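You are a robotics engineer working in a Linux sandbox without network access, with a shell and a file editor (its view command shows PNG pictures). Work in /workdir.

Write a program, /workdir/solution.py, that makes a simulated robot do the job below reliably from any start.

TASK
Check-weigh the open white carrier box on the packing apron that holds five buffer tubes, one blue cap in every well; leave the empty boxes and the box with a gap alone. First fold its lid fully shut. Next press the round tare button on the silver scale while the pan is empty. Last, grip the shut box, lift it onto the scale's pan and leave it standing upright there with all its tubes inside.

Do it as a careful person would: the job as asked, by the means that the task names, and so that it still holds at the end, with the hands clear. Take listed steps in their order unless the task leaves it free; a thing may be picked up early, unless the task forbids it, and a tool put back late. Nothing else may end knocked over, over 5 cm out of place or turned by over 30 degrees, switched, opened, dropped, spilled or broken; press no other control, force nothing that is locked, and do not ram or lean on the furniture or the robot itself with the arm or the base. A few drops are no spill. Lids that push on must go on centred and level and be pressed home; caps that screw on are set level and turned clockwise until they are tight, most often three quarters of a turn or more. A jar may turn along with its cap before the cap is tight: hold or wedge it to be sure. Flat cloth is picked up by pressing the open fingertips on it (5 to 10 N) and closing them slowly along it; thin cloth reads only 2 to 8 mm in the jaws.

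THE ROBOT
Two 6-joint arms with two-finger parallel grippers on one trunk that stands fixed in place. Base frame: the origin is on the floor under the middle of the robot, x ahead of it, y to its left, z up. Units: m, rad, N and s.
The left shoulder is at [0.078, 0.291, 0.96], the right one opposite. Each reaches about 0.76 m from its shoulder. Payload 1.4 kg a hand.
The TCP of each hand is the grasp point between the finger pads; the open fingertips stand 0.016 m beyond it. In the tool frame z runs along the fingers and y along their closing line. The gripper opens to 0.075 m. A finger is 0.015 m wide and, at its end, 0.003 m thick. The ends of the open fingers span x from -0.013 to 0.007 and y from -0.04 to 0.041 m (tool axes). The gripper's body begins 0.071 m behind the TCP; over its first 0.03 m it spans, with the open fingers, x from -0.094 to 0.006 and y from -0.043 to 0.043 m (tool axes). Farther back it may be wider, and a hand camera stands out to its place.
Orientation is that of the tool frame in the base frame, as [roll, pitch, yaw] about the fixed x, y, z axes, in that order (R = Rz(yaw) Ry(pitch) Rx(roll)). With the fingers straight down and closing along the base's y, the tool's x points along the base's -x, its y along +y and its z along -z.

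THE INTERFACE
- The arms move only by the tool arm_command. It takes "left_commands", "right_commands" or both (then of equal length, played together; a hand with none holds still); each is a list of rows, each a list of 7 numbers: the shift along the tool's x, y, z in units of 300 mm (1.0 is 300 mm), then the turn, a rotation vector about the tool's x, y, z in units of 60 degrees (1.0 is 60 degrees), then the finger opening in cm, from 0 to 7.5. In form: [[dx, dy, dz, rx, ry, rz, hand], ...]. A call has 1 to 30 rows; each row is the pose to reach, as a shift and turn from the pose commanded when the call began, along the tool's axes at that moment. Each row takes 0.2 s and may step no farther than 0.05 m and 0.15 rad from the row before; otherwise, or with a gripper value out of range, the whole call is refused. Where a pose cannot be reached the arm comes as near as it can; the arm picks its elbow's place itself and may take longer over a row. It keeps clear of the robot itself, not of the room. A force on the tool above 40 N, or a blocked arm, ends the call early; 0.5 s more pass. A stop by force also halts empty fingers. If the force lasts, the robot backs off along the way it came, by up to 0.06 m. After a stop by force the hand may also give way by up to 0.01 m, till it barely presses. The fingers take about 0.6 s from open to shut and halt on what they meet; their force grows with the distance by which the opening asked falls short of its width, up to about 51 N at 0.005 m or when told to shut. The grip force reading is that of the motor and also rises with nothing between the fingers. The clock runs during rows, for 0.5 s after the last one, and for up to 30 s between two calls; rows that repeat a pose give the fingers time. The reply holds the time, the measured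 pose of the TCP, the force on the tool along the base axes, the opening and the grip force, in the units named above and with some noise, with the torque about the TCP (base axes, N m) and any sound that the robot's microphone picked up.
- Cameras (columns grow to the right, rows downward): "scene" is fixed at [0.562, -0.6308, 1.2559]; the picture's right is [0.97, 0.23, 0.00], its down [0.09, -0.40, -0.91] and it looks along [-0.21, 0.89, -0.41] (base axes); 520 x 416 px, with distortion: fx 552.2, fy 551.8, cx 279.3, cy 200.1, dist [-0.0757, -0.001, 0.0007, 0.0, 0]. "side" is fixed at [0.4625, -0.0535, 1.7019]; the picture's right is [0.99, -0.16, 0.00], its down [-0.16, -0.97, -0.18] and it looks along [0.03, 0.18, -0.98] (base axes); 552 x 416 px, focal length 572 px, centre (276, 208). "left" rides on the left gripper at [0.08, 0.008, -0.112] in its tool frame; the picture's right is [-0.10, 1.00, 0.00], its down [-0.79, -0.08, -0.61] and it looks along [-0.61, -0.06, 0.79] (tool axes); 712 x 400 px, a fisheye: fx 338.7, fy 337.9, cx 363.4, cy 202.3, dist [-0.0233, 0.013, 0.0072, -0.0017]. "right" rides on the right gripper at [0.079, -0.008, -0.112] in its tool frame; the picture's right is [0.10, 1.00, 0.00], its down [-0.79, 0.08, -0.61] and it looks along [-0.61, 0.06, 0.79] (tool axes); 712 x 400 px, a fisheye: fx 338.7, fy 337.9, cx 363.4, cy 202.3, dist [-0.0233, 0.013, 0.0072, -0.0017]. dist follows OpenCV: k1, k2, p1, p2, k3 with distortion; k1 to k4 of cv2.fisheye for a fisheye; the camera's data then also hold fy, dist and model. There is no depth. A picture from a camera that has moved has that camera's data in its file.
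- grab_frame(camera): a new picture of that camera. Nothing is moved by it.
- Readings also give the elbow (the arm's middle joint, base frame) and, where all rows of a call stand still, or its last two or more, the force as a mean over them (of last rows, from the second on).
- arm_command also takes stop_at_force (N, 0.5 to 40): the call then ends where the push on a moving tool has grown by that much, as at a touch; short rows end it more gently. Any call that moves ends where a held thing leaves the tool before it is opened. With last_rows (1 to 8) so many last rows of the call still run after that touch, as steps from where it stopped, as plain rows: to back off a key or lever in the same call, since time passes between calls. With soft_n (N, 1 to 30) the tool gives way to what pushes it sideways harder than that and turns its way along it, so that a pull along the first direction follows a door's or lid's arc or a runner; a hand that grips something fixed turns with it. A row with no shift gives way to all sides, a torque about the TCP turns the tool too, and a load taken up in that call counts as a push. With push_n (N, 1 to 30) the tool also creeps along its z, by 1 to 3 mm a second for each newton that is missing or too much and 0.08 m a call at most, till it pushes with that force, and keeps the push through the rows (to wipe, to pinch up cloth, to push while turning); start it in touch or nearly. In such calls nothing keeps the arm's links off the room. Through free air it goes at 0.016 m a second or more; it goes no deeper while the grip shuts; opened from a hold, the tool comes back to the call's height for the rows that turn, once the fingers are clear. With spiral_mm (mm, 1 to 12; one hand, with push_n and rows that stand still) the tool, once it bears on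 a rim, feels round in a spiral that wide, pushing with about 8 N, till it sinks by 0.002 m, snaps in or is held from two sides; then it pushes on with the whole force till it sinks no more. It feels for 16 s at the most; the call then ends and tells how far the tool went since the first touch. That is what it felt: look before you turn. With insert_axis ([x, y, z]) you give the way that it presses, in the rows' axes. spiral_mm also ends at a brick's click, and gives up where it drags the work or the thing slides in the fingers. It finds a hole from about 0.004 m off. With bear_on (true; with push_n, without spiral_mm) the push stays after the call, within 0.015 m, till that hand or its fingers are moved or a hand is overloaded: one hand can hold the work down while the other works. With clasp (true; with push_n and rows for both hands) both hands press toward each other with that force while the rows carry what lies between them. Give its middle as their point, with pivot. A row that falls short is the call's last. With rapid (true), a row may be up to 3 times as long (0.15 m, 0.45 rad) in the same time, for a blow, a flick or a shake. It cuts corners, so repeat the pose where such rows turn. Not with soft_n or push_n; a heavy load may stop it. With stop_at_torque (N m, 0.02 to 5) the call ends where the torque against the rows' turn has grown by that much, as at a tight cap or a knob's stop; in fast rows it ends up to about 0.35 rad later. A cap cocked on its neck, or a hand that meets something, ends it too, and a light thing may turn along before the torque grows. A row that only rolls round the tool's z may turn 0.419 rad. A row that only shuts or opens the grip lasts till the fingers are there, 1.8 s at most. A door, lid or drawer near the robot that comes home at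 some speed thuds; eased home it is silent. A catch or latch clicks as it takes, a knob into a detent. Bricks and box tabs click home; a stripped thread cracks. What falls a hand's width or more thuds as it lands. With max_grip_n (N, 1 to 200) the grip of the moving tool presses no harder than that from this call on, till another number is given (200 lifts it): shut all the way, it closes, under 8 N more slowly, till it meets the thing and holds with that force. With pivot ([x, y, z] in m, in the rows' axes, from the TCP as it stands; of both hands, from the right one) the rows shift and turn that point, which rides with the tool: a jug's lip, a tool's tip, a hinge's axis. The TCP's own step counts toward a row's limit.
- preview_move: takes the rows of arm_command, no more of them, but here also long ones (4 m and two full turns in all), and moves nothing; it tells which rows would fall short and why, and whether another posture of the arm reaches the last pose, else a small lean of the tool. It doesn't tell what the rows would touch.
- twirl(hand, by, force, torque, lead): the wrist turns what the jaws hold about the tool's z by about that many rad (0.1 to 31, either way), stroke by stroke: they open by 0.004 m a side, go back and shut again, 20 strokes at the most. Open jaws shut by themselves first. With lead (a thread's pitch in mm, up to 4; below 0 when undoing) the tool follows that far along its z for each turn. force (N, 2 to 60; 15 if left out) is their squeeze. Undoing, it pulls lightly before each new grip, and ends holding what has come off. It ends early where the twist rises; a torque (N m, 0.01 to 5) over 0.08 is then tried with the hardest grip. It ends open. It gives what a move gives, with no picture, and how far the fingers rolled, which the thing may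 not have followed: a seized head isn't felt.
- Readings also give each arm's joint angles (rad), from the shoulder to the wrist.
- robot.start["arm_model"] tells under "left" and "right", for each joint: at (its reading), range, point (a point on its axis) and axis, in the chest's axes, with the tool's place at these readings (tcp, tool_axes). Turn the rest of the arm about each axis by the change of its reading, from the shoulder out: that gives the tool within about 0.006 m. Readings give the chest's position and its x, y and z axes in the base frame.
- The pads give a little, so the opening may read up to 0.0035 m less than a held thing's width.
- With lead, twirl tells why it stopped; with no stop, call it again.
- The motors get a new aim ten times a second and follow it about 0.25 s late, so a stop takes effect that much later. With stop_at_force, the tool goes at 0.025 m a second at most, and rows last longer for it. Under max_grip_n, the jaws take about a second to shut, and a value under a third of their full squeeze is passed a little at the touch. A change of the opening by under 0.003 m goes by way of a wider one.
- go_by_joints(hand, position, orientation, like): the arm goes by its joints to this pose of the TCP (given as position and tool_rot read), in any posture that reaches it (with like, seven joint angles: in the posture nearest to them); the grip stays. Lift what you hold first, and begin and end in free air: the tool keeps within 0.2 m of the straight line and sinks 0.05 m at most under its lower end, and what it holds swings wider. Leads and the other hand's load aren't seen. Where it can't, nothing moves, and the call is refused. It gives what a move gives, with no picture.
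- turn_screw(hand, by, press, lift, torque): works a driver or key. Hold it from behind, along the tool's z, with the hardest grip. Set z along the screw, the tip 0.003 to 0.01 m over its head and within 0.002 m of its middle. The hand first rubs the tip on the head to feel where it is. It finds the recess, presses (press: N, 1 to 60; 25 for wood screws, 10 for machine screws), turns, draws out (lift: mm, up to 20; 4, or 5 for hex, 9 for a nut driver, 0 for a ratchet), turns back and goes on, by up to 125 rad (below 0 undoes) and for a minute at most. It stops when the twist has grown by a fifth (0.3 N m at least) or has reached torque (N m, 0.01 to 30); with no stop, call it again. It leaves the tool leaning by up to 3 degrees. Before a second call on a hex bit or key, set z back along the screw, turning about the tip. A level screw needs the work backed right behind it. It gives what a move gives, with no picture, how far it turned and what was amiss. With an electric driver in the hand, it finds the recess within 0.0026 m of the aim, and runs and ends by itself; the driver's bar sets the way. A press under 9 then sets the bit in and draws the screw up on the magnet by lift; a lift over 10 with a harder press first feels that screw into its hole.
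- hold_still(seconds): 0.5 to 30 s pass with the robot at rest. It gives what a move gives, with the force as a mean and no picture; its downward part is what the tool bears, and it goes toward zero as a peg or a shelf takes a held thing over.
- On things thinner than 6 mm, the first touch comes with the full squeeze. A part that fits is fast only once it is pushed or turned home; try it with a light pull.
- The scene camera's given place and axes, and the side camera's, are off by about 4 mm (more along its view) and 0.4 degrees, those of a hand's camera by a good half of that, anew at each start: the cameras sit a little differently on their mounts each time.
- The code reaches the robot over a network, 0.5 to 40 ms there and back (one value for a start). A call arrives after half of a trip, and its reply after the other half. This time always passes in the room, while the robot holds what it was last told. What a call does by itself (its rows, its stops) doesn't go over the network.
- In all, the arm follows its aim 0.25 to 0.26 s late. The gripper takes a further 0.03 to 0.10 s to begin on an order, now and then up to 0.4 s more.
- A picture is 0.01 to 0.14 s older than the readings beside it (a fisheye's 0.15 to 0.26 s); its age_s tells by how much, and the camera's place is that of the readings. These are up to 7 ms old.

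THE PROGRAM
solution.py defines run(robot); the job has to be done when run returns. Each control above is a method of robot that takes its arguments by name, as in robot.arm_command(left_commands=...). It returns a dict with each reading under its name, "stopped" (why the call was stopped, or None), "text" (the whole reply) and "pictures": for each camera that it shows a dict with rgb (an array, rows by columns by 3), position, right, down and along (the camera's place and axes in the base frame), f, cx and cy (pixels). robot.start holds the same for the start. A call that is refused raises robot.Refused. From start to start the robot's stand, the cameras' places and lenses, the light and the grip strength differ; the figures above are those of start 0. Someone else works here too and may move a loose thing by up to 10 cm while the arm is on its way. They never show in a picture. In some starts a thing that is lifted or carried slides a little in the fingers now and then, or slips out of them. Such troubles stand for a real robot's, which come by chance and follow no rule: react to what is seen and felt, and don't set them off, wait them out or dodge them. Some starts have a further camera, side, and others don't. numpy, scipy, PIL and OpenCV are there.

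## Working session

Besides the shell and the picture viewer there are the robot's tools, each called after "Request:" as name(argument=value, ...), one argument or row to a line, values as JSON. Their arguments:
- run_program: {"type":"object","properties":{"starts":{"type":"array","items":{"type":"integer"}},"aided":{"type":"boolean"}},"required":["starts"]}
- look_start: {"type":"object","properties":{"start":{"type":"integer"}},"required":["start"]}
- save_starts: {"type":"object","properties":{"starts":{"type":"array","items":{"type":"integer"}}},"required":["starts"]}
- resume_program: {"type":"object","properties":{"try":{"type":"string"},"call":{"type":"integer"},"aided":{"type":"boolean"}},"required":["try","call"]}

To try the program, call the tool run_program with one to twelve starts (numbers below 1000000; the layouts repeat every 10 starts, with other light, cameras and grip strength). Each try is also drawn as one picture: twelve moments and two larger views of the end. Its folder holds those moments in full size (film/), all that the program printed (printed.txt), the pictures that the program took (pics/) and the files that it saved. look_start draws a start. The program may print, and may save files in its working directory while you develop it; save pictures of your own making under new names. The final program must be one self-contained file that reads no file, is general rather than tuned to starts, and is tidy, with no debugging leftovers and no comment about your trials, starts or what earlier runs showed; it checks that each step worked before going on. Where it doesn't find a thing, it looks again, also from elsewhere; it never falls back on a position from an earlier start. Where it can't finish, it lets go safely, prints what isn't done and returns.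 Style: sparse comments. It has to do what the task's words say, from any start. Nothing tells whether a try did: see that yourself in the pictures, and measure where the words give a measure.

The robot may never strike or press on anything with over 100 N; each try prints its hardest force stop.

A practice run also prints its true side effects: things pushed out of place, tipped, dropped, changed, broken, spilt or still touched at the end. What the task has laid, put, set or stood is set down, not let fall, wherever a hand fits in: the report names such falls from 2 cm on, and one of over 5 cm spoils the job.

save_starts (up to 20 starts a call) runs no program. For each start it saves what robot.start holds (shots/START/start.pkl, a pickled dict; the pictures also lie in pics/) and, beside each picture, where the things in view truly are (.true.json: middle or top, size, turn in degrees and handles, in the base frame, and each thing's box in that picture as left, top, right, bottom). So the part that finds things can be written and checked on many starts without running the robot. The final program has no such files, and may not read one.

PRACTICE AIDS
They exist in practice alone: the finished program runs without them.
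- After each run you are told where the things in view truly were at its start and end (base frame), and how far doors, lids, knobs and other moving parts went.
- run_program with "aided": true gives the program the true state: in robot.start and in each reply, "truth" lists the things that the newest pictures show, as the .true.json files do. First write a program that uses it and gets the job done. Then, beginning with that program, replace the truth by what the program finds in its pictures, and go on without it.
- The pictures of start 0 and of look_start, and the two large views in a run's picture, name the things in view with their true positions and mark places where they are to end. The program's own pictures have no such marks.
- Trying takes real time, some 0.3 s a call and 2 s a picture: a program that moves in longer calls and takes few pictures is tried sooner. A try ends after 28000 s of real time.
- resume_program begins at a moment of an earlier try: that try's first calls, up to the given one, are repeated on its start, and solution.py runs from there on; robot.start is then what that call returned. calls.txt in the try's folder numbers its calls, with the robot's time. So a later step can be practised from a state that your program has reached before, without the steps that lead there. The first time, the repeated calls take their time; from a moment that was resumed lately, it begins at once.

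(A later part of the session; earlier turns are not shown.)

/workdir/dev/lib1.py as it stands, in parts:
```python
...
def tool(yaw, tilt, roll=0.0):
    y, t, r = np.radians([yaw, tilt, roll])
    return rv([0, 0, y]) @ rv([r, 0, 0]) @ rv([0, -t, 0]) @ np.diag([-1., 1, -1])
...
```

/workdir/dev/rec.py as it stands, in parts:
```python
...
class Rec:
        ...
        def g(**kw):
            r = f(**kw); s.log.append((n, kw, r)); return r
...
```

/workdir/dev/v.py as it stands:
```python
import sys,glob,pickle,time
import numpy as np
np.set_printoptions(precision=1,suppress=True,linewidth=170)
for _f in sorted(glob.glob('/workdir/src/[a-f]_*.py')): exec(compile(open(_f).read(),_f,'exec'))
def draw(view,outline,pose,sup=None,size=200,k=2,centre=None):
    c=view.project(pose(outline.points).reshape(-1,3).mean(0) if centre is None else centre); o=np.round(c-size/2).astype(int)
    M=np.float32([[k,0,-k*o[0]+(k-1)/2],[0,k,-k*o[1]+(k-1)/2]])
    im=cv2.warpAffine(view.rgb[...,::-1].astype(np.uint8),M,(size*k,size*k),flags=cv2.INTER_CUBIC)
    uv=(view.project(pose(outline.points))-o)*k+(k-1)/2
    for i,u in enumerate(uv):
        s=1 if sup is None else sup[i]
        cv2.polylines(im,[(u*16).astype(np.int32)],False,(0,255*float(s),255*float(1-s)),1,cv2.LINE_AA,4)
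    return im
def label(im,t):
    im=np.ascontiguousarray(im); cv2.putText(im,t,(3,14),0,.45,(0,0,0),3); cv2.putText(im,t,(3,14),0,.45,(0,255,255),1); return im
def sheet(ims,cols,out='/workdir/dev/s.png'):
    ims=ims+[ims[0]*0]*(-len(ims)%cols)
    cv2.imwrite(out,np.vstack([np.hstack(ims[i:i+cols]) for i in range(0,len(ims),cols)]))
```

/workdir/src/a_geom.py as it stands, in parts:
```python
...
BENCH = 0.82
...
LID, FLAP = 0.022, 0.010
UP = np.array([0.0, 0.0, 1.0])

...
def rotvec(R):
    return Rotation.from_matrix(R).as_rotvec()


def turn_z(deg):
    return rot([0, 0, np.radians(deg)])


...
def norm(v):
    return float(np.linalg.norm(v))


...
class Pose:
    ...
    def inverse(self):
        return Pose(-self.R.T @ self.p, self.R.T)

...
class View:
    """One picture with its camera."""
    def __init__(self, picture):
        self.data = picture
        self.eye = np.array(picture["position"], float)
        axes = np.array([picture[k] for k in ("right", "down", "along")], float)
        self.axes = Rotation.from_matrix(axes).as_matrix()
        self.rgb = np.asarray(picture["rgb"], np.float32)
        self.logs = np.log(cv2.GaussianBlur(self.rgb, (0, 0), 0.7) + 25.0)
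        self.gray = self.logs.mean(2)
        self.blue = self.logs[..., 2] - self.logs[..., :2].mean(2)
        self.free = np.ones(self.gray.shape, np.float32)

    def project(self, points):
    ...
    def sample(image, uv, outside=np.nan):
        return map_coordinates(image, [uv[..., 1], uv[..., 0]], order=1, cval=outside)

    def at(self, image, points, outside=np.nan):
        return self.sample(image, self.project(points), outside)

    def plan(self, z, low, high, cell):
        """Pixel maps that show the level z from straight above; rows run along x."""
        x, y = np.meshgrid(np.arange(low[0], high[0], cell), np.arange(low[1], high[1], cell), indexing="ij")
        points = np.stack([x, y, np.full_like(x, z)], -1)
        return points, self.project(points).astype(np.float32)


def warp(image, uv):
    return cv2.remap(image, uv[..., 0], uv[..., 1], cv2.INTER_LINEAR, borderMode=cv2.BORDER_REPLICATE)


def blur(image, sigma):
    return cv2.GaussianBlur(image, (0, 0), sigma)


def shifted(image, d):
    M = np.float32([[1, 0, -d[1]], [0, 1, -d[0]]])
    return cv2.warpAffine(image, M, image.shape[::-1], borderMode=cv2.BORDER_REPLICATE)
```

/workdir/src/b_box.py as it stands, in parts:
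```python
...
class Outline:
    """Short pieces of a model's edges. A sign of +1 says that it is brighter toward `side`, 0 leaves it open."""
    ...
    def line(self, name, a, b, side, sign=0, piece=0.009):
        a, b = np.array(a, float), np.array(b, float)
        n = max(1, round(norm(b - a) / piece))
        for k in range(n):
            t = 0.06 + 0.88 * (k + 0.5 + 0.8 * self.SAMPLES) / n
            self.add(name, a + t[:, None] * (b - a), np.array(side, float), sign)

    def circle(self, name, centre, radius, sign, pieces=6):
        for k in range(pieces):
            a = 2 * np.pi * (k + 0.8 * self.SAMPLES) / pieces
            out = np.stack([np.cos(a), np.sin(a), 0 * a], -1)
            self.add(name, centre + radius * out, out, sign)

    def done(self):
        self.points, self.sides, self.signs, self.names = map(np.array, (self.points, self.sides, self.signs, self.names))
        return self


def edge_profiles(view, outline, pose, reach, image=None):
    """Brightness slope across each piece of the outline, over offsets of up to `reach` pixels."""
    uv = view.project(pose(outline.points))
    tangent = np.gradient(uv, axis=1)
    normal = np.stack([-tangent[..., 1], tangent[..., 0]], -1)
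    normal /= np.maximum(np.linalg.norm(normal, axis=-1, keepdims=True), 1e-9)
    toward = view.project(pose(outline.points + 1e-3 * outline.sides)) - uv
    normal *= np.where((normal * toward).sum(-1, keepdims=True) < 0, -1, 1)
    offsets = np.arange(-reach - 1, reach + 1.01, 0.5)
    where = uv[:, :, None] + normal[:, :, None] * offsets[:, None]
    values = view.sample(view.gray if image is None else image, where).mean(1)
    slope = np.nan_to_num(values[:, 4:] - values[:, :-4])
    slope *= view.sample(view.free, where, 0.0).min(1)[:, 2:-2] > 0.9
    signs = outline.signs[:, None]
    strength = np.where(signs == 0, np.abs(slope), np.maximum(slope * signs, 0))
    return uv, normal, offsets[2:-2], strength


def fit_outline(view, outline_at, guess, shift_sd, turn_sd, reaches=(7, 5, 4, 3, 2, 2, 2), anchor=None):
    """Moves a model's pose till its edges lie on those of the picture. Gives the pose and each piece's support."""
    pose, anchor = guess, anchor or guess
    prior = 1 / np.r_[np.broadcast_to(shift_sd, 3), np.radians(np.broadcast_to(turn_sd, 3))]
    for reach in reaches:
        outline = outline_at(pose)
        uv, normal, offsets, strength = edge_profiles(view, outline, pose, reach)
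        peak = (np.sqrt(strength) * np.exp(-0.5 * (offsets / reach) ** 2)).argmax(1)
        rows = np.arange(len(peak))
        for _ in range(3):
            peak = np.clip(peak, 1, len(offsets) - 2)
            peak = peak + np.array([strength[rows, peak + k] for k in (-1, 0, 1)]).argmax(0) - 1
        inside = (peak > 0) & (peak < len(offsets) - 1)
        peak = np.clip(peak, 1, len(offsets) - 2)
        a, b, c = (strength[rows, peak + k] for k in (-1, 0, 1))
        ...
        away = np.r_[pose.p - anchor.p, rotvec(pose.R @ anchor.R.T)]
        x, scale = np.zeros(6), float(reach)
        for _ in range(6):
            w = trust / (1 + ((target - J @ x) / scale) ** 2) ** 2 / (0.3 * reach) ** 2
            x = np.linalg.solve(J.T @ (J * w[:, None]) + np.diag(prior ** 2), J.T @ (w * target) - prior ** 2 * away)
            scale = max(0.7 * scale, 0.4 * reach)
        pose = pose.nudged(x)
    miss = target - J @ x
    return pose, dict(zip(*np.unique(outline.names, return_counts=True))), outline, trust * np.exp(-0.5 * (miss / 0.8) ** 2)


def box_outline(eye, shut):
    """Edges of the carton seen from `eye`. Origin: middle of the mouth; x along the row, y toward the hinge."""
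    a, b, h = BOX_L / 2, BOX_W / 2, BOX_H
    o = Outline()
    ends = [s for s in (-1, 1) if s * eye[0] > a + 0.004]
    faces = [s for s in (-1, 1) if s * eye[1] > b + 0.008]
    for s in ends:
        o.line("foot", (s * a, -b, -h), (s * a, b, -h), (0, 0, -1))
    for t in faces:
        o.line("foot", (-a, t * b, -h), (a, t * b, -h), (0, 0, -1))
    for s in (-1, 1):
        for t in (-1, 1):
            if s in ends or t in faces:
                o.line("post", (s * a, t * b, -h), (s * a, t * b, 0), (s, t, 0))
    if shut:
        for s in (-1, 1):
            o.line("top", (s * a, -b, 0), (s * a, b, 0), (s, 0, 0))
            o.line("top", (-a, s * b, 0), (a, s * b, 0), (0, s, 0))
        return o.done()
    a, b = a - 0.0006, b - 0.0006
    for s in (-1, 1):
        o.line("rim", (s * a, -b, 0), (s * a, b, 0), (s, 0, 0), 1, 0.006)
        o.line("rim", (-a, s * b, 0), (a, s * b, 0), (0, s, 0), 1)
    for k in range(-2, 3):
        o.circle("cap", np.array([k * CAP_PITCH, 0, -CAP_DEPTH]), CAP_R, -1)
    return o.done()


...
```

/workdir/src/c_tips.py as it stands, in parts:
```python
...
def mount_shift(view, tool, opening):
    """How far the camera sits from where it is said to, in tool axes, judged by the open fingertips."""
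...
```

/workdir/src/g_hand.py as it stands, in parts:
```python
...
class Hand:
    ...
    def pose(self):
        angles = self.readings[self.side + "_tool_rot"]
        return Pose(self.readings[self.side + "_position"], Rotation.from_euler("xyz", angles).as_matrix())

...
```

View /workdir/dev/s.png

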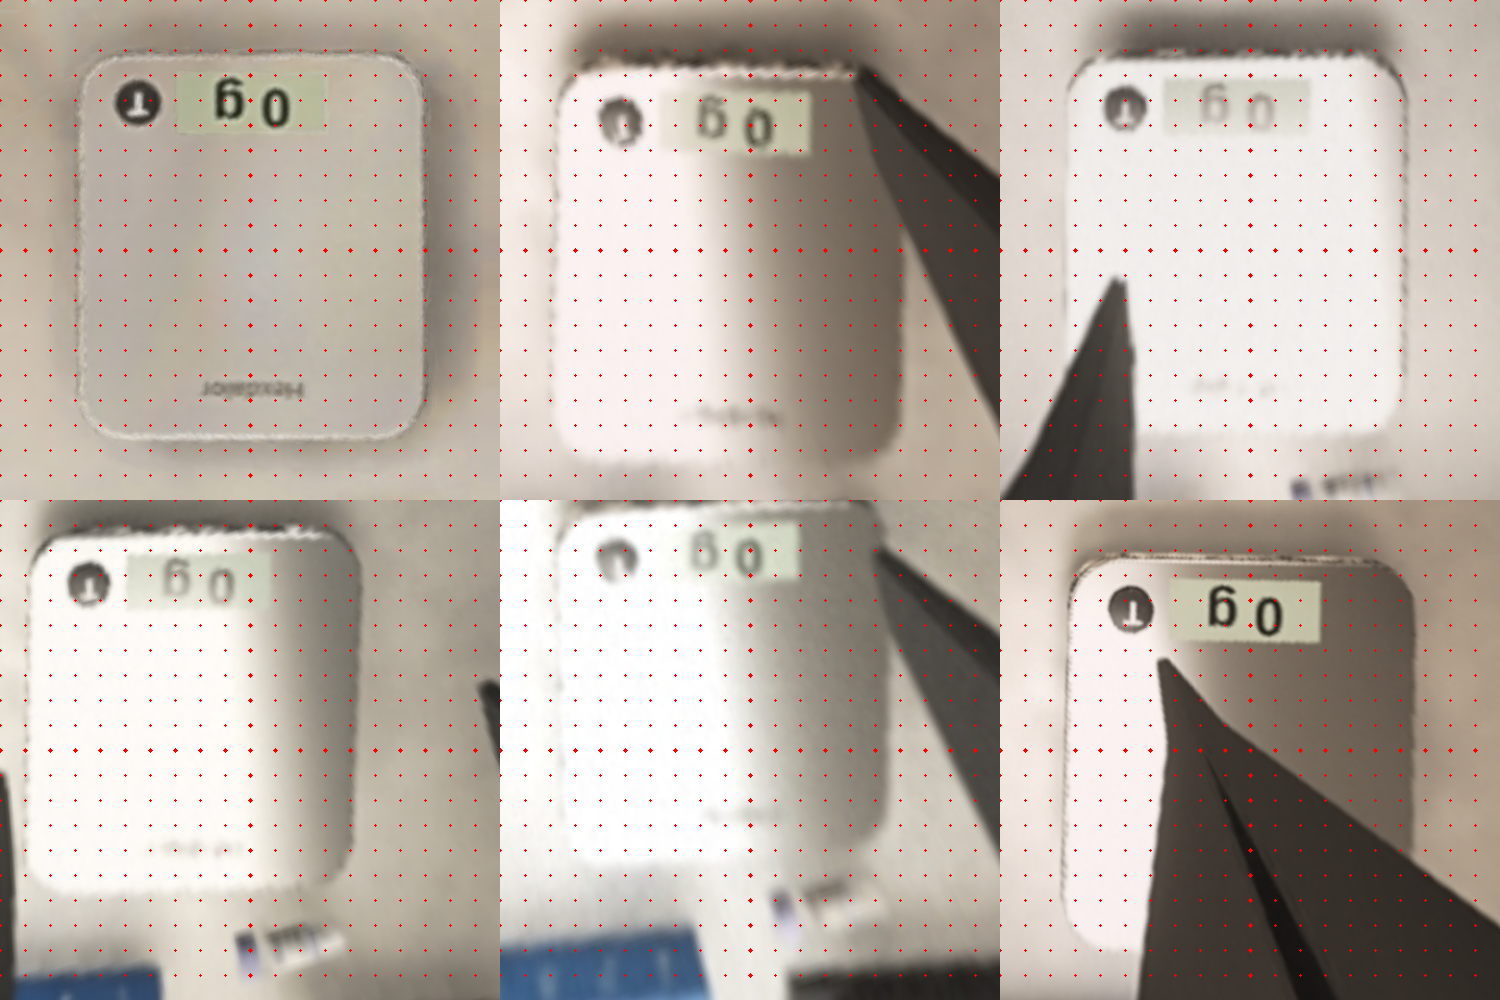

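```bash
cd /workdir; python3 - <<'E'
s=open('src/a_geom.py').read()
s=s.replace('UP = np.array','''SCALE_H, SCALE_L, SCALE_W, SCALE_CORNER = 0.018, 0.155, 0.140, 0.019
BUTTON, BUTTON_R = np.array([-0.058, -0.045, 0.003]), 0.009
DISPLAY, DISPLAY_HALF = np.array([-0.0585, 0.0, 0.0]), (0.012, 0.0295)
PAN = np.array([0.018, 0.0, 0.0])
UP = np.array''')
open('src/a_geom.py','w').write(s)
s=open('src/b_box.py').read()
s=s.replace("""    return pose, dict(zip(*np.unique(outline.names, return_counts=True))), outline, trust * np.exp(-0.5 * (miss / 0.8) ** 2)""","""    return Fit(pose, outline, trust * np.exp(-0.5 * (miss / 0.8) ** 2), visible)""")
s=s.replace("""def edge_profiles(""","""class Fit:
    def __init__(self, pose, outline, support, visible):
        self.pose, self.outline, self.support, self.visible = pose, outline, support, visible

    def score(self, *names):
        \"\"\"How well the picture bears out the named edges, 0 to 1; those out of sight count for little.\"\"\"
        chosen = np.isin(self.outline.names, names) if names else np.ones(len(self.support), bool)
        return float(self.support[chosen].sum() / max((0.3 + 0.7 * self.visible[chosen]).sum(), 1))


def edge_profiles(""")
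s=s.replace("""    slope *= view.sample(view.free, where, 0.0).min(1)[:, 2:-2] > 0.9
""","""    free = view.sample(view.free, where, 0.0).min(1)[:, 2:-2] > 0.9
    slope *= free
""").replace("return uv, normal, offsets[2:-2], strength","return uv, normal, offsets[2:-2], strength, free[:, free.shape[1] // 2]").replace("uv, normal, offsets, strength = edge","uv, normal, offsets, strength, visible = edge")
s=s.replace("anchor=None):\n    \"\"\"Moves","anchor=None, image=None):\n    \"\"\"Moves").replace("edge_profiles(view, outline, pose, reach)","edge_profiles(view, outline, pose, reach, image)")
s=s.replace("""    def circle(self, name, centre, radius, sign, pieces=6):
        for k in range(pieces):
            a = 2 * np.pi * (k + 0.8 * self.SAMPLES) / pieces
""","""    def arc(self, name, centre, radius, sign, pieces=6, start=0.0, sweep=2 * np.pi):
        for k in range(pieces):
            a = start + sweep * (k + 0.5 + 0.8 * self.SAMPLES) / pieces
""").replace("o.circle(","o.arc(")
open('src/b_box.py','w').write(s)
E
cat > src/d_scale.py <<'E'


def scale_outline():
    """Origin: middle of the scale's top; x points away from the display."""
    o = Outline()
    a, b, r = SCALE_L / 2 - 0.001, SCALE_W / 2 - 0.001, SCALE_CORNER
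    for s in (-1, 1):
        o.line("plate", (s * a, r - b, 0), (s * a, b - r, 0), (s, 0, 0), piece=0.016)
        o.line("plate", (r - a, s * b, 0), (a - r, s * b, 0), (0, s, 0), piece=0.016)
        for t in (-1, 1):
            start = np.arctan2(t, s) - np.pi / 4
            o.arc("plate", np.array([s * (a - r), t * (b - r), 0]), r, 0, 2, start, np.pi / 2)
    a, b = DISPLAY_HALF
    for s in (-1, 1):
        o.line("display", DISPLAY + (s * a, -b, 0), DISPLAY + (s * a, b, 0), (s, 0, 0))
        o.line("display", DISPLAY + (-a, s * b, 0), DISPLAY + (a, s * b, 0), (0, s, 0), piece=0.006)
    o.arc("button", BUTTON - 0.001 * UP, BUTTON_R, 1, 12)
    return o.done()


def fit_scale(view, guess, shift_sd=0.012, turn_sd=4.0, **options):
    outline = scale_outline()
    hinge = Pose(BUTTON, np.eye(3))
    outline.points = outline.points - BUTTON
    image = 1.5 * view.logs[..., 2] - 0.5 * view.logs[..., 1]
    fit = fit_outline(view, lambda pose: outline, guess * hinge, shift_sd, turn_sd, image=2 * image, **options)
    outline.points = outline.points + BUTTON
    fit.pose = fit.pose * hinge.inverse()
    return fit


def display_tint(view, scale):
    """How much greener the display is than the plate around it."""
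    green = view.green
    inside = [DISPLAY + (x, y, 0) for x in (-0.007, 0, 0.007) for y in (-0.025, -0.02, 0.02, 0.025)]
    around = [DISPLAY + (0.019, y, 0) for y in (-0.025, -0.012, 0, 0.012, 0.025)] + [DISPLAY + (x, 0.04, 0) for x in (0, 0.008)]
    return np.percentile(view.at(green, scale(inside), -1.0), 30) - np.median(view.at(green, scale(around), 1.0))


def scale_places(view, low, high, count=3):
    """Likeliest poses of the scale: a dark disc with a green display beside it."""
    cell = 0.0015
    points, uv = view.plan(BENCH + SCALE_H, low, high, cell)
    gray = warp(view.gray, uv)
    fine = blur(gray, 1.0)
    ring = [shifted(fine, turn_z(a)[:2, 0] * 0.0135 / cell) for a in range(0, 360, 45)]
    band = [shifted(fine, turn_z(a)[:2, 0] * 0.006 / cell) for a in range(0, 360, 45)]
    disc = np.sort(np.array(ring) - np.array(band), 0)[:4].mean(0) * (view.sample(view.free, uv, 0.0) > 0.9)
    disc = blur(disc.astype(np.float32), 0.8)
    found = []
    for _ in range(25):
        i, j = np.unravel_index(disc.argmax(), disc.shape)
        contrast = float(disc[i, j])
        if contrast < 0.06:
            break
        cv2.circle(disc, (int(j), int(i)), int(0.012 / cell), -9.0, -1)
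        poses = [Pose(points[i, j] - turn_z(yaw) @ (BUTTON * (1, 1, 0)), turn_z(yaw)) for yaw in range(-180, 180, 4)]
        tints = np.array([display_tint(view, pose) for pose in poses])
        tints = (tints + np.roll(tints, 1) + np.roll(tints, -1)) / 3
        found.append((min(contrast, 0.3) * min(tints.max(), 0.06), poses[tints.argmax()]))
    return sorted(found, key=lambda item: -item[0])[:count]
E
sed -i 's/^        self.free = np.ones/        self.green = blur(self.logs[..., 1] - (self.logs[..., 0] + self.logs[..., 2]) \/ 2, 1.0)\n&/' src/a_geom.py
cat > dev/t7.py <<'E'
from v import *
ims=[]
for f,c in [(f'003_start{i}',c) for i,c in enumerate(((.57,-.05),(.52,-.15),(.52,-.1),(.57,-.05)))]+[('002_start0',(.57,-.05))]:
    L=pickle.load(open(f'/workdir/runs/{f}/log.pkl','rb'))
    pics=[(n,p) for r in L for n,p in r.get('pictures',{}).items()]
    pics=[pics[k] for k in ((0,3,4,5) if f[2]=='3' else (5,6,-4,-3))]
    for n,pic in pics:
        v=View(pic); t0=time.time(); C=scale_places(v,(.33,-.4),(.8,.3)); t1=time.time()
        if not C: print(f,n,None); continue
        F=[fit_scale(v,p) for _,p in C]; g=F[0]
        print(f,n,[round(s*1e3,1) for s,_ in C],[round(x.score(),2) for x in F],(g.pose.p-[*c,.838])*1e3,np.degrees(rotvec(g.pose.R)),[round(g.score(k),2) for k in('plate','display','button')],'%.3f %.1f'%(display_tint(v,g.pose),t1-t0))
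        ims.append(label(draw(v,g.outline,g.pose,g.support,size=190),f+n))
sheet(ims,5)
E
cd dev; python3 t7.py
```

```text
003_start0 scene [np.float32(4.3), np.float32(2.9), np.float32(1.0)] [0.53, 0.81, 0.21] [ 0.7 -9.3  0.5] [ 2.6  1.1 -3.8] [0.49, 0.64, 0.45] 0.052 0.4
003_start0 side [12.2, np.float32(4.4), np.float32(3.0)] [0.81, 0.24, 0.35] [-1.2  6.  -2.2] [-0.1 -0.   0.2] [0.92, 0.56, 0.93] 0.073 0.4
003_start0 left [np.float32(5.2), np.float32(4.9), np.float32(4.7)] [0.42, 0.25, 0.53] [277.2  46.    5.7] [-0.6 -4.1 -4.1] [0.54, 0.47, 0.0] 0.013 0.4
003_start0 right [9.2, np.float32(6.4), np.float32(2.9)] [0.35, 0.41, 0.49] [ 187.3 -132.3    4.7] [   0.1   -2.3 -160.8] [0.26, 0.38, 0.52] 0.104 0.4
003_start1 scene [np.float32(3.1), np.float32(3.0), np.float32(2.5)] [0.25, 0.45, 0.54] [109.1 -12.    6. ] [  5.    4.1 169.2] [0.25, 0.25, 0.27] 0.040 0.4
003_start1 side [18.0, 14.2, np.float32(8.8)] [0.82, 0.35, 0.41] [-1.5 -2.4  0.7] [1.3 0.7 0.5] [0.89, 0.63, 0.98] 0.069 0.4
003_start1 left [np.float32(9.2), np.float32(5.1), np.float32(3.7)] [0.3, 0.32, 0.42] [ 13.  160.3 -13.4] [   5.7    4.2 -103.7] [0.24, 0.35, 0.35] 0.043 0.4
003_start1 right [np.float32(4.6), np.float32(3.6), np.float32(3.5)] [0.67, 0.32, 0.41] [ 6.9 -6.  -8.9] [-0.4 -0.5 -0.2] [0.73, 0.44, 0.91] 0.018 0.4
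003_start2 scene [14.5, 13.7, 12.2] [0.38, 0.31, 0.35] [325.9 -83.6  -0.8] [  1.3  -3.9 -39.1] [0.32, 0.46, 0.35] 0.096 0.4
003_start2 side [12.5, np.float32(2.5), np.float32(2.1)] [0.86, 0.35, 0.28] [-4.8  2.5  2.5] [-1.4  1.2  0.2] [0.88, 0.76, 0.97] 0.076 0.4
003_start2 left [np.float32(5.6), np.float32(5.3), np.float32(5.0)] [0.41, 0.8, 0.37] [156.9  85.4  -5.6] [   8.7   -2.7 -167.4] [0.38, 0.36, 0.6] 0.016 0.4
003_start2 right [np.float32(7.2), np.float32(3.9), np.float32(3.3)] [0.58, 0.36, 0.38] [ -8.5 -23.1   0.4] [-5.8 -3.  -3.4] [0.62, 0.5, 0.63] 0.027 0.4
003_start3 scene [np.float32(5.6), np.float32(4.3), np.float32(3.0)] [0.78, 0.47, 0.47] [ 1.2 -0.1  0.9] [-0.3  0.  -0.2] [0.9, 0.79, 0.43] 0.026 0.4
003_start3 side [np.float32(13.8), np.float32(2.2), np.float32(1.9)] [0.78, 0.22, 0.3] [-1.8  0.5 -1.2] [-1.8  0.5 -0.1] [0.91, 0.51, 0.9] 0.048 0.4
003_start3 left [np.float32(7.7), np.float32(5.4), np.float32(3.9)] [0.26, 0.48, 0.59] [158.7 210.   -2.8] [ 1.  -0.2 64.1] [0.21, 0.21, 0.51] 0.036 0.4
003_start3 right [np.float32(8.6), np.float32(7.3), np.float32(3.7)] [0.46, 0.42, 0.41] [ 243.6 -154.1   -2.9] [  0.5   5.5 -68.9] [0.42, 0.37, 0.73] 0.034 0.4
002_start0 left [np.float32(10.7), np.float32(8.2), np.float32(5.8)] [0.48, 0.26, 0.32] [ 13.1 -26.2   5. ] [-6.1 -2.6 -3.7] [0.7, 0.03, 0.64] 0.049 0.4
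002_start0 left [np.float32(9.8), np.float32(8.2), np.float32(5.7)] [0.46, 0.37, 0.46] [ 184.6 -217.3    0.2] [  0.4  -2.  -42. ] [0.38, 0.48, 0.66] 0.042 0.4
002_start0 right [np.float32(14.1), np.float32(6.3), np.float32(4.2)] [0.65, 0.32, 0.36] [ 0.6 -4.8 -1.2] [ 0.4 -0.2 -1.6] [0.66, 0.56, 0.79] 0.047 0.4
002_start0 right [np.float32(12.7), np.float32(9.0), np.float32(5.8)] [0.66, 0.41, 0.39] [ 3.7 -4.  -0.8] [ 1.  -1.5 -1.4] [0.65, 0.54, 0.9] 0.045 0.4
```

View /workdir/dev/s.png

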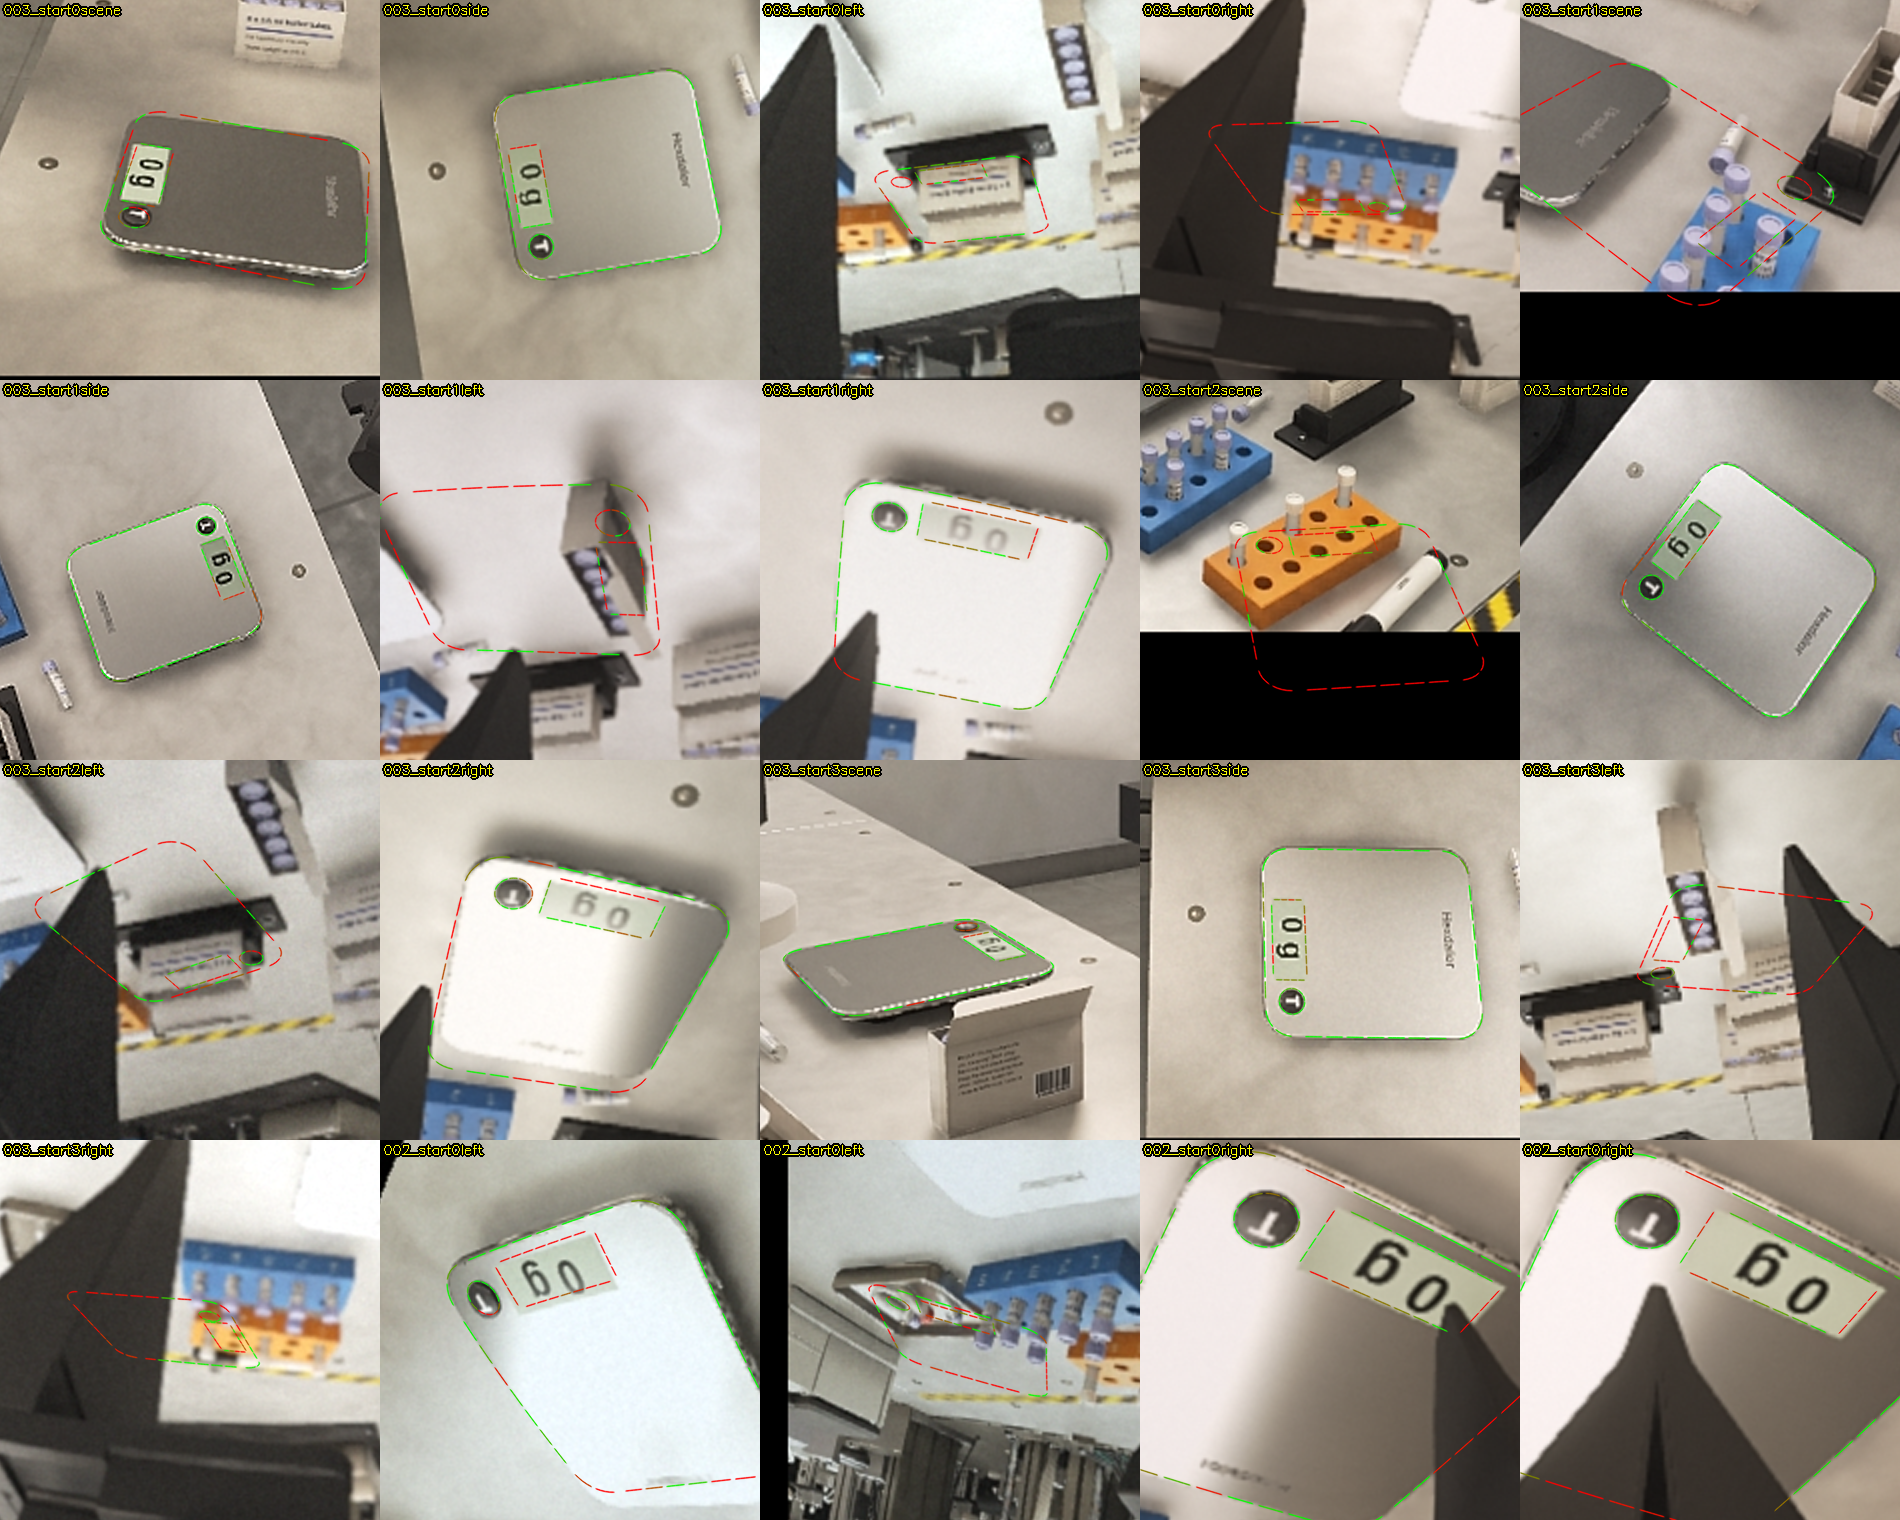

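```bash
cd /workdir; python3 - <<'E'
s=open('src/d_scale.py').read()
i=s.index('def display_tint')
s=s[:i]+'''def scale_pattern(yaw, zoom, cell):
    """The print on the scale's front strip as seen from above, centred on the display, and the strip's extent."""
    n = int(0.085 * zoom / cell)
    grid = np.stack(np.mgrid[-n:n + 1, -n:n + 1], -1) * cell / zoom
    x, y = np.moveaxis(grid @ turn_z(yaw)[:2, :2], -1, 0)
    ink = 1.0 * (np.hypot(x, y - BUTTON[1]) < BUTTON_R) - 0.5 * (np.hypot(x - 0.002, y - BUTTON[1]) < 0.003)
    ink += 0.15 * ((abs(x) < DISPLAY_HALF[0]) & (abs(y) < DISPLAY_HALF[1]))
    for cx, cy in ((-0.001, -0.008), (0.001, 0.010)):
        ink += 0.35 * ((abs(x - cx) < 0.008) & (abs(y - cy) < 0.0055))
    strip = (x > -0.013) & (x < 0.06) & (abs(y) < 0.059)
    return ink.astype(np.float32), strip.astype(np.float32)


def scale_places(view, low, high, yaws=range(-180, 180, 6), count=3):
    """Likeliest poses of the scale, each with its match from 0 to 1."""
    cell = 0.0025
    points, uv = view.plan(BENCH + SCALE_H, low, high, cell / 2)
    seen = (view.sample(view.free, uv, 0.0) > 0.9).astype(np.float32)

    def detail(image, weight):
        near, wide = (blur(image * weight, s) / np.maximum(blur(weight, s), 1e-3) for s in (1.6, 7.0))
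        return ((near - wide) * weight)[::2, ::2]

    dark = detail(-warp(view.gray, uv), seen)
    best, choice = np.zeros(dark.shape, np.float32), np.zeros(dark.shape + (2,))
    for yaw in yaws:
        for zoom in (0.88, 1.0, 1.13):
            ink, strip = scale_pattern(yaw, zoom, cell / 2)
            pad = (ink.shape[0] // 2) % 2
            ink, strip = (np.pad(a, pad) for a in (ink, strip))
            ink, strip = detail(ink, np.ones_like(ink)) * strip[::2, ::2], strip[::2, ::2]
            energy = cv2.filter2D(dark * dark, -1, strip, borderType=cv2.BORDER_CONSTANT) + 1e-4 * strip.sum()
            match = cv2.filter2D(dark, -1, ink, borderType=cv2.BORDER_CONSTANT) / np.sqrt(energy) / norm(ink)
            choice[match > best] = yaw, zoom
            best = np.maximum(best, match)
    found = []
    for _ in range(count):
        i, j = np.unravel_index(best.argmax(), best.shape)
        yaw, zoom = choice[i, j]
        centre = view.eye + (points[2 * i, 2 * j] - view.eye) / max(zoom, 0.5)
        found.append((float(best[i, j]), Pose(centre - turn_z(yaw) @ DISPLAY, turn_z(yaw))))
        cv2.circle(best, (int(j), int(i)), int(0.03 / cell), 0.0, -1)
    return found
'''
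open('src/d_scale.py','w').write(s)
s=open('src/a_geom.py').read()
s=''.join(l for l in s.splitlines(True) if 'self.green' not in l)
open('src/a_geom.py','w').write(s)
E
cd dev; cat > t8.py <<'E'
from v import *
def tp(r,side): return Pose(r[side+'_position'],Rotation.from_euler('xyz',r[side+'_tool_rot']).as_matrix())
def ray(v,u):
    c=v.data; x=np.array([(u[0]-c['cx'])/c['f'],(u[1]-c['cy'])/c['fy']]); d=norm(x); a=d
    for _ in range(9): a=d/(1+c['dist'][0]*a*a+c['dist'][1]*a**4+c['dist'][2]*a**6+c['dist'][3]*a**8)
    return np.r_[np.sin(a)*x/d,np.cos(a)]@v.axes
L=pickle.load(open('/workdir/runs/003_start1/log.pkl','rb')); st={}
for r in L[:4]: st.update(r)
v=View(L[3]['pictures']['left']); T=tp(st,'left'); e=T.inverse()(v.eye+T.R@[.001,0,.0018])
for u in ((275,167),(250,203),(190,262),(166,297),(450,153),(480,188),(553,248),(579,298),(372,313),(450,308),(232,352),(525,345),(370,350)):
    d=T.R.T@ray(v,u); print(u,(e+d*(0.007-e[0])/d[0])*1e3)
for u,y in (((283,180),-.0375),((284,250),-.0375),((286,345),-.0375),((447,165),.0375),((452,240),.0375),((460,303),.0375)):
    d=T.R.T@ray(v,u); print(u,(e+d*(y-e[1])/d[1])*1e3)
E
python3 t8.py
```

```text
(275, 167) [  7.  -39.1  16.1]
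(250, 203) [  7.  -43.9  -9.7]
(190, 262) [  7. -59. -41.]
(166, 297) [  7.  -62.6 -56.6]
(450, 153) [ 7.  38.8 15.4]
(480, 188) [  7.   44.7 -11.8]
(553, 248) [  7.   60.4 -45.9]
(579, 298) [  7.   60.8 -66. ]
(372, 313) [  7.    3.1 -62. ]
(450, 308) [  7.   23.3 -62.5]
(232, 352) [  7.  -33.2 -74. ]
(525, 345) [  7.   40.2 -76.6]
(370, 350) [  7.    2.5 -72.9]
(283, 180) [ -1.3 -37.5  17.5]
(284, 250) [-22.  -37.5  -7.6]
(286, 345) [-45.1 -37.5 -43.1]
(447, 165) [ 1.3 37.5 14.7]
(452, 240) [-26.1  37.5  -4.7]
(460, 303) [-38.9  37.5 -30.4]
```

```bash
cd /workdir; cat >> src/c_tips.py <<'E'


def mask_gripper(view, tool, opening):
    """Marks the part of a hand camera's picture that the gripper hides."""
    end = [(0.007, 0, 0.016), (0.007, 0.002, 0.016), (-0.005, 0, 0.016), (-0.005, 0.002, 0.016)]
    waist = [(0.007, 0, -0.011), (0.007, 0.007, -0.011), (-0.028, 0, -0.011)]
    root = [(0.007, 0.023, -0.043), (0.007, 0.025, -0.066), (0.007, 0, -0.07), (-0.06, 0, -0.06)]
    parts = [(np.array(part) + (0, opening / 2, 0)) * (1, s, 1) for s in (-1, 1) for part in (end + waist, waist + root)]
    parts.append([(0.007, y, z) for y in (-0.055, 0, 0.055) for z in (-0.061, -0.11)])
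    hidden = np.zeros(view.gray.shape, np.uint8)
    for part in parts:
        cv2.fillConvexPoly(hidden, cv2.convexHull(view.project(tool(part)).round().astype(np.int32)), 1)
    view.free = 1 - cv2.dilate(hidden, np.ones((7, 7), np.uint8)).astype(np.float32)
E
cat >> dev/v.py <<'E'
def tp(r,side): return Pose(r[side+'_position'],Rotation.from_euler('xyz',r[side+'_tool_rot']).as_matrix())
def views(path):
    """all pictures of a log as (camera, View, state), hand cameras mount-corrected and masked"""
    L=pickle.load(open(path,'rb')); L=[x[2] if isinstance(x,tuple) else x for x in L]; st={}; out=[]; sh={'left':[],'right':[]}
    for k,r in enumerate(L):
        st={**st,**r}; st['call']=k
        for n,pic in r.get('pictures',{}).items():
            v=View(pic); out.append((n,v,st))
            if n in sh and st[n+'_opening']>.07 and k and len(sh[n])<3:
                s=mount_shift(v,tp(st,n),st[n+'_opening'])
                if s is not None: sh[n].append(s)
    for n,v,st in out:
        if n in sh:
            T=tp(st,n)
            if sh[n]: v.eye=v.eye+T.R@np.median(sh[n],0)
            mask_gripper(v,T,st[n+'_opening'])
    return out
E
cat > dev/t7.py <<'E'
from v import *
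ims=[]
for f,c in [(f'003_start{i}',c) for i,c in enumerate(((.57,-.05),(.52,-.15),(.52,-.1),(.57,-.05)))]+[('002_start0',(.57,-.05))]:
    pics=views(f'/workdir/runs/{f}/log.pkl')
    pics=[pics[k] for k in ((0,3,4,5) if f[2]=='3' else (5,6,-4,-3))]
    for n,v,st in pics:
        t0=time.time(); C=scale_places(v,(.33,-.4),(.8,.3)); t1=time.time()
        F=[fit_scale(v,p) for _,p in C]; g=F[0]
        print(f,n,[round(s,2) for s,_ in C],[round(x.score(),2) for x in F],(g.pose.p-[*c,.838])*1e3,np.degrees(rotvec(g.pose.R)),[round(g.score(k),2) for k in('plate','display','button')],'%.1f'%(t1-t0))
        v.rgb[...,0]+=60*(1-v.free); v.rgb=v.rgb.clip(0,255)
        if n in('left','right'): ims.append(label(draw(v,g.outline,g.pose,g.support,size=190),f+n))
sheet(ims,4)
E
cd dev; python3 t7.py
```

```text
003_start0 scene [0.79, 0.77, 0.76] [0.23, 0.22, 0.23] [-69.8 310.2 -56.7] [ -0.3  -1.8 -55.6] [0.21, 0.01, 0.68] 1.0
003_start0 side [0.78, 0.74, 0.72] [0.14, 0.13, 0.11] [ -61.2  275.6 -121. ] [ -0.   -0.1 -55.4] [0.13, 0.01, 0.42] 1.0
003_start0 left [0.8, 0.79, 0.79] [0.54, 0.1, 0.09] [  1.3 -13.3  12.5] [-1.7 -3.2 -1.5] [0.52, 0.36, 0.91] 1.0
003_start0 right [0.76, 0.75, 0.74] [0.13, 0.22, 0.11] [-29.5 296.8 -41.4] [ -4.4  -0.8 -23.4] [0.04, 0.17, 0.34] 1.1
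003_start1 scene [0.8, 0.79, 0.76] [0.12, 0.12, 0.32] [-106.9 -249.   -51.1] [  0.9  -4.3 -84.9] [0.0, 0.0, 0.51] 1.0
003_start1 side [0.87, 0.83, 0.81] [0.81, 0.23, 0.26] [-1.5 -2.2  1. ] [1.3 0.5 0.6] [0.89, 0.59, 0.98] 1.1
003_start1 left [0.79, 0.78, 0.76] [0.22, 0.43, 0.22] [ -9.6 -72.5 -37.1] [ -0.8  -1.3 -63.6] [0.1, 0.0, 0.97] 1.1
003_start1 right [0.83, 0.78, 0.76] [0.69, 0.21, 0.1] [ 5.4 -3.6 -8.6] [ 0.9  0.1 -0.4] [0.67, 0.6, 0.93] 1.0
003_start2 scene [0.8, 0.78, 0.77] [0.16, 0.15, 0.18] [-142.7 -151.8  -72. ] [ 0.5 -1.6 -6.9] [0.07, 0.05, 0.63] 1.1
003_start2 side [0.81, 0.8, 0.77] [0.12, 0.1, 0.17] [ -94.6 -279.2 -114.9] [  0.3   0.3 -83.8] [0.0, 0.05, 0.43] 1.1
003_start2 left [0.81, 0.78, 0.77] [0.56, 0.23, 0.15] [ 17.1 -28.9 -23.6] [ 4.6 -2.7  3.9] [0.46, 0.68, 0.61] 1.1
003_start2 right [0.83, 0.76, 0.73] [0.74, 0.23, 0.37] [  0.3 -17.8 -13.4] [-0.8  2.1 -1. ] [0.76, 0.63, 0.89] 1.1
003_start3 scene [0.77, 0.77, 0.73] [0.19, 0.14, 0.24] [-85.9 195.6 -34.6] [  5.8  -2.2 -69.1] [0.14, 0.01, 0.64] 1.0
003_start3 side [0.87, 0.79, 0.77] [0.78, 0.15, 0.19] [-1.8  0.5 -1.2] [-1.8  0.5 -0.1] [0.91, 0.51, 0.9] 1.0
003_start3 left [0.8, 0.79, 0.79] [0.14, 0.14, 0.1] [ -29.9 -312.9  -39.8] [  1.8   2.  -51.9] [0.02, 0.0, 0.73] 1.0
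003_start3 right [0.74, 0.72, 0.72] [0.23, 0.11, 0.13] [ 22.9 -79.6 -33.5] [  4.1  -2.  -65.5] [0.13, 0.0, 0.91] 0.9
002_start0 left [0.77, 0.74, 0.73] [0.16, 0.42, 0.19] [-161.7   50.8  -24.8] [ 3.9 -1.9 96. ] [0.0, 0.0, 0.45] 1.0
002_start0 left [0.72, 0.69, 0.66] [0.28, 0.37, 0.37] [318.7 124.  -26.9] [  3.7   3.5 -35.6] [0.26, 0.06, 0.73] 1.0
002_start0 right [0.79, 0.74, 0.74] [0.26, 0.24, 0.25] [ 14.9 -49.7  -3.8] [  0.6   0.  -41.3] [0.17, 0.02, 0.93] 1.0
002_start0 right [0.77, 0.75, 0.74] [0.3, 0.3, 0.11] [ 18.2 -31.9  -0.4] [  0.7  -5.1 -28.3] [0.15, 0.08, 0.98] 1.0
```

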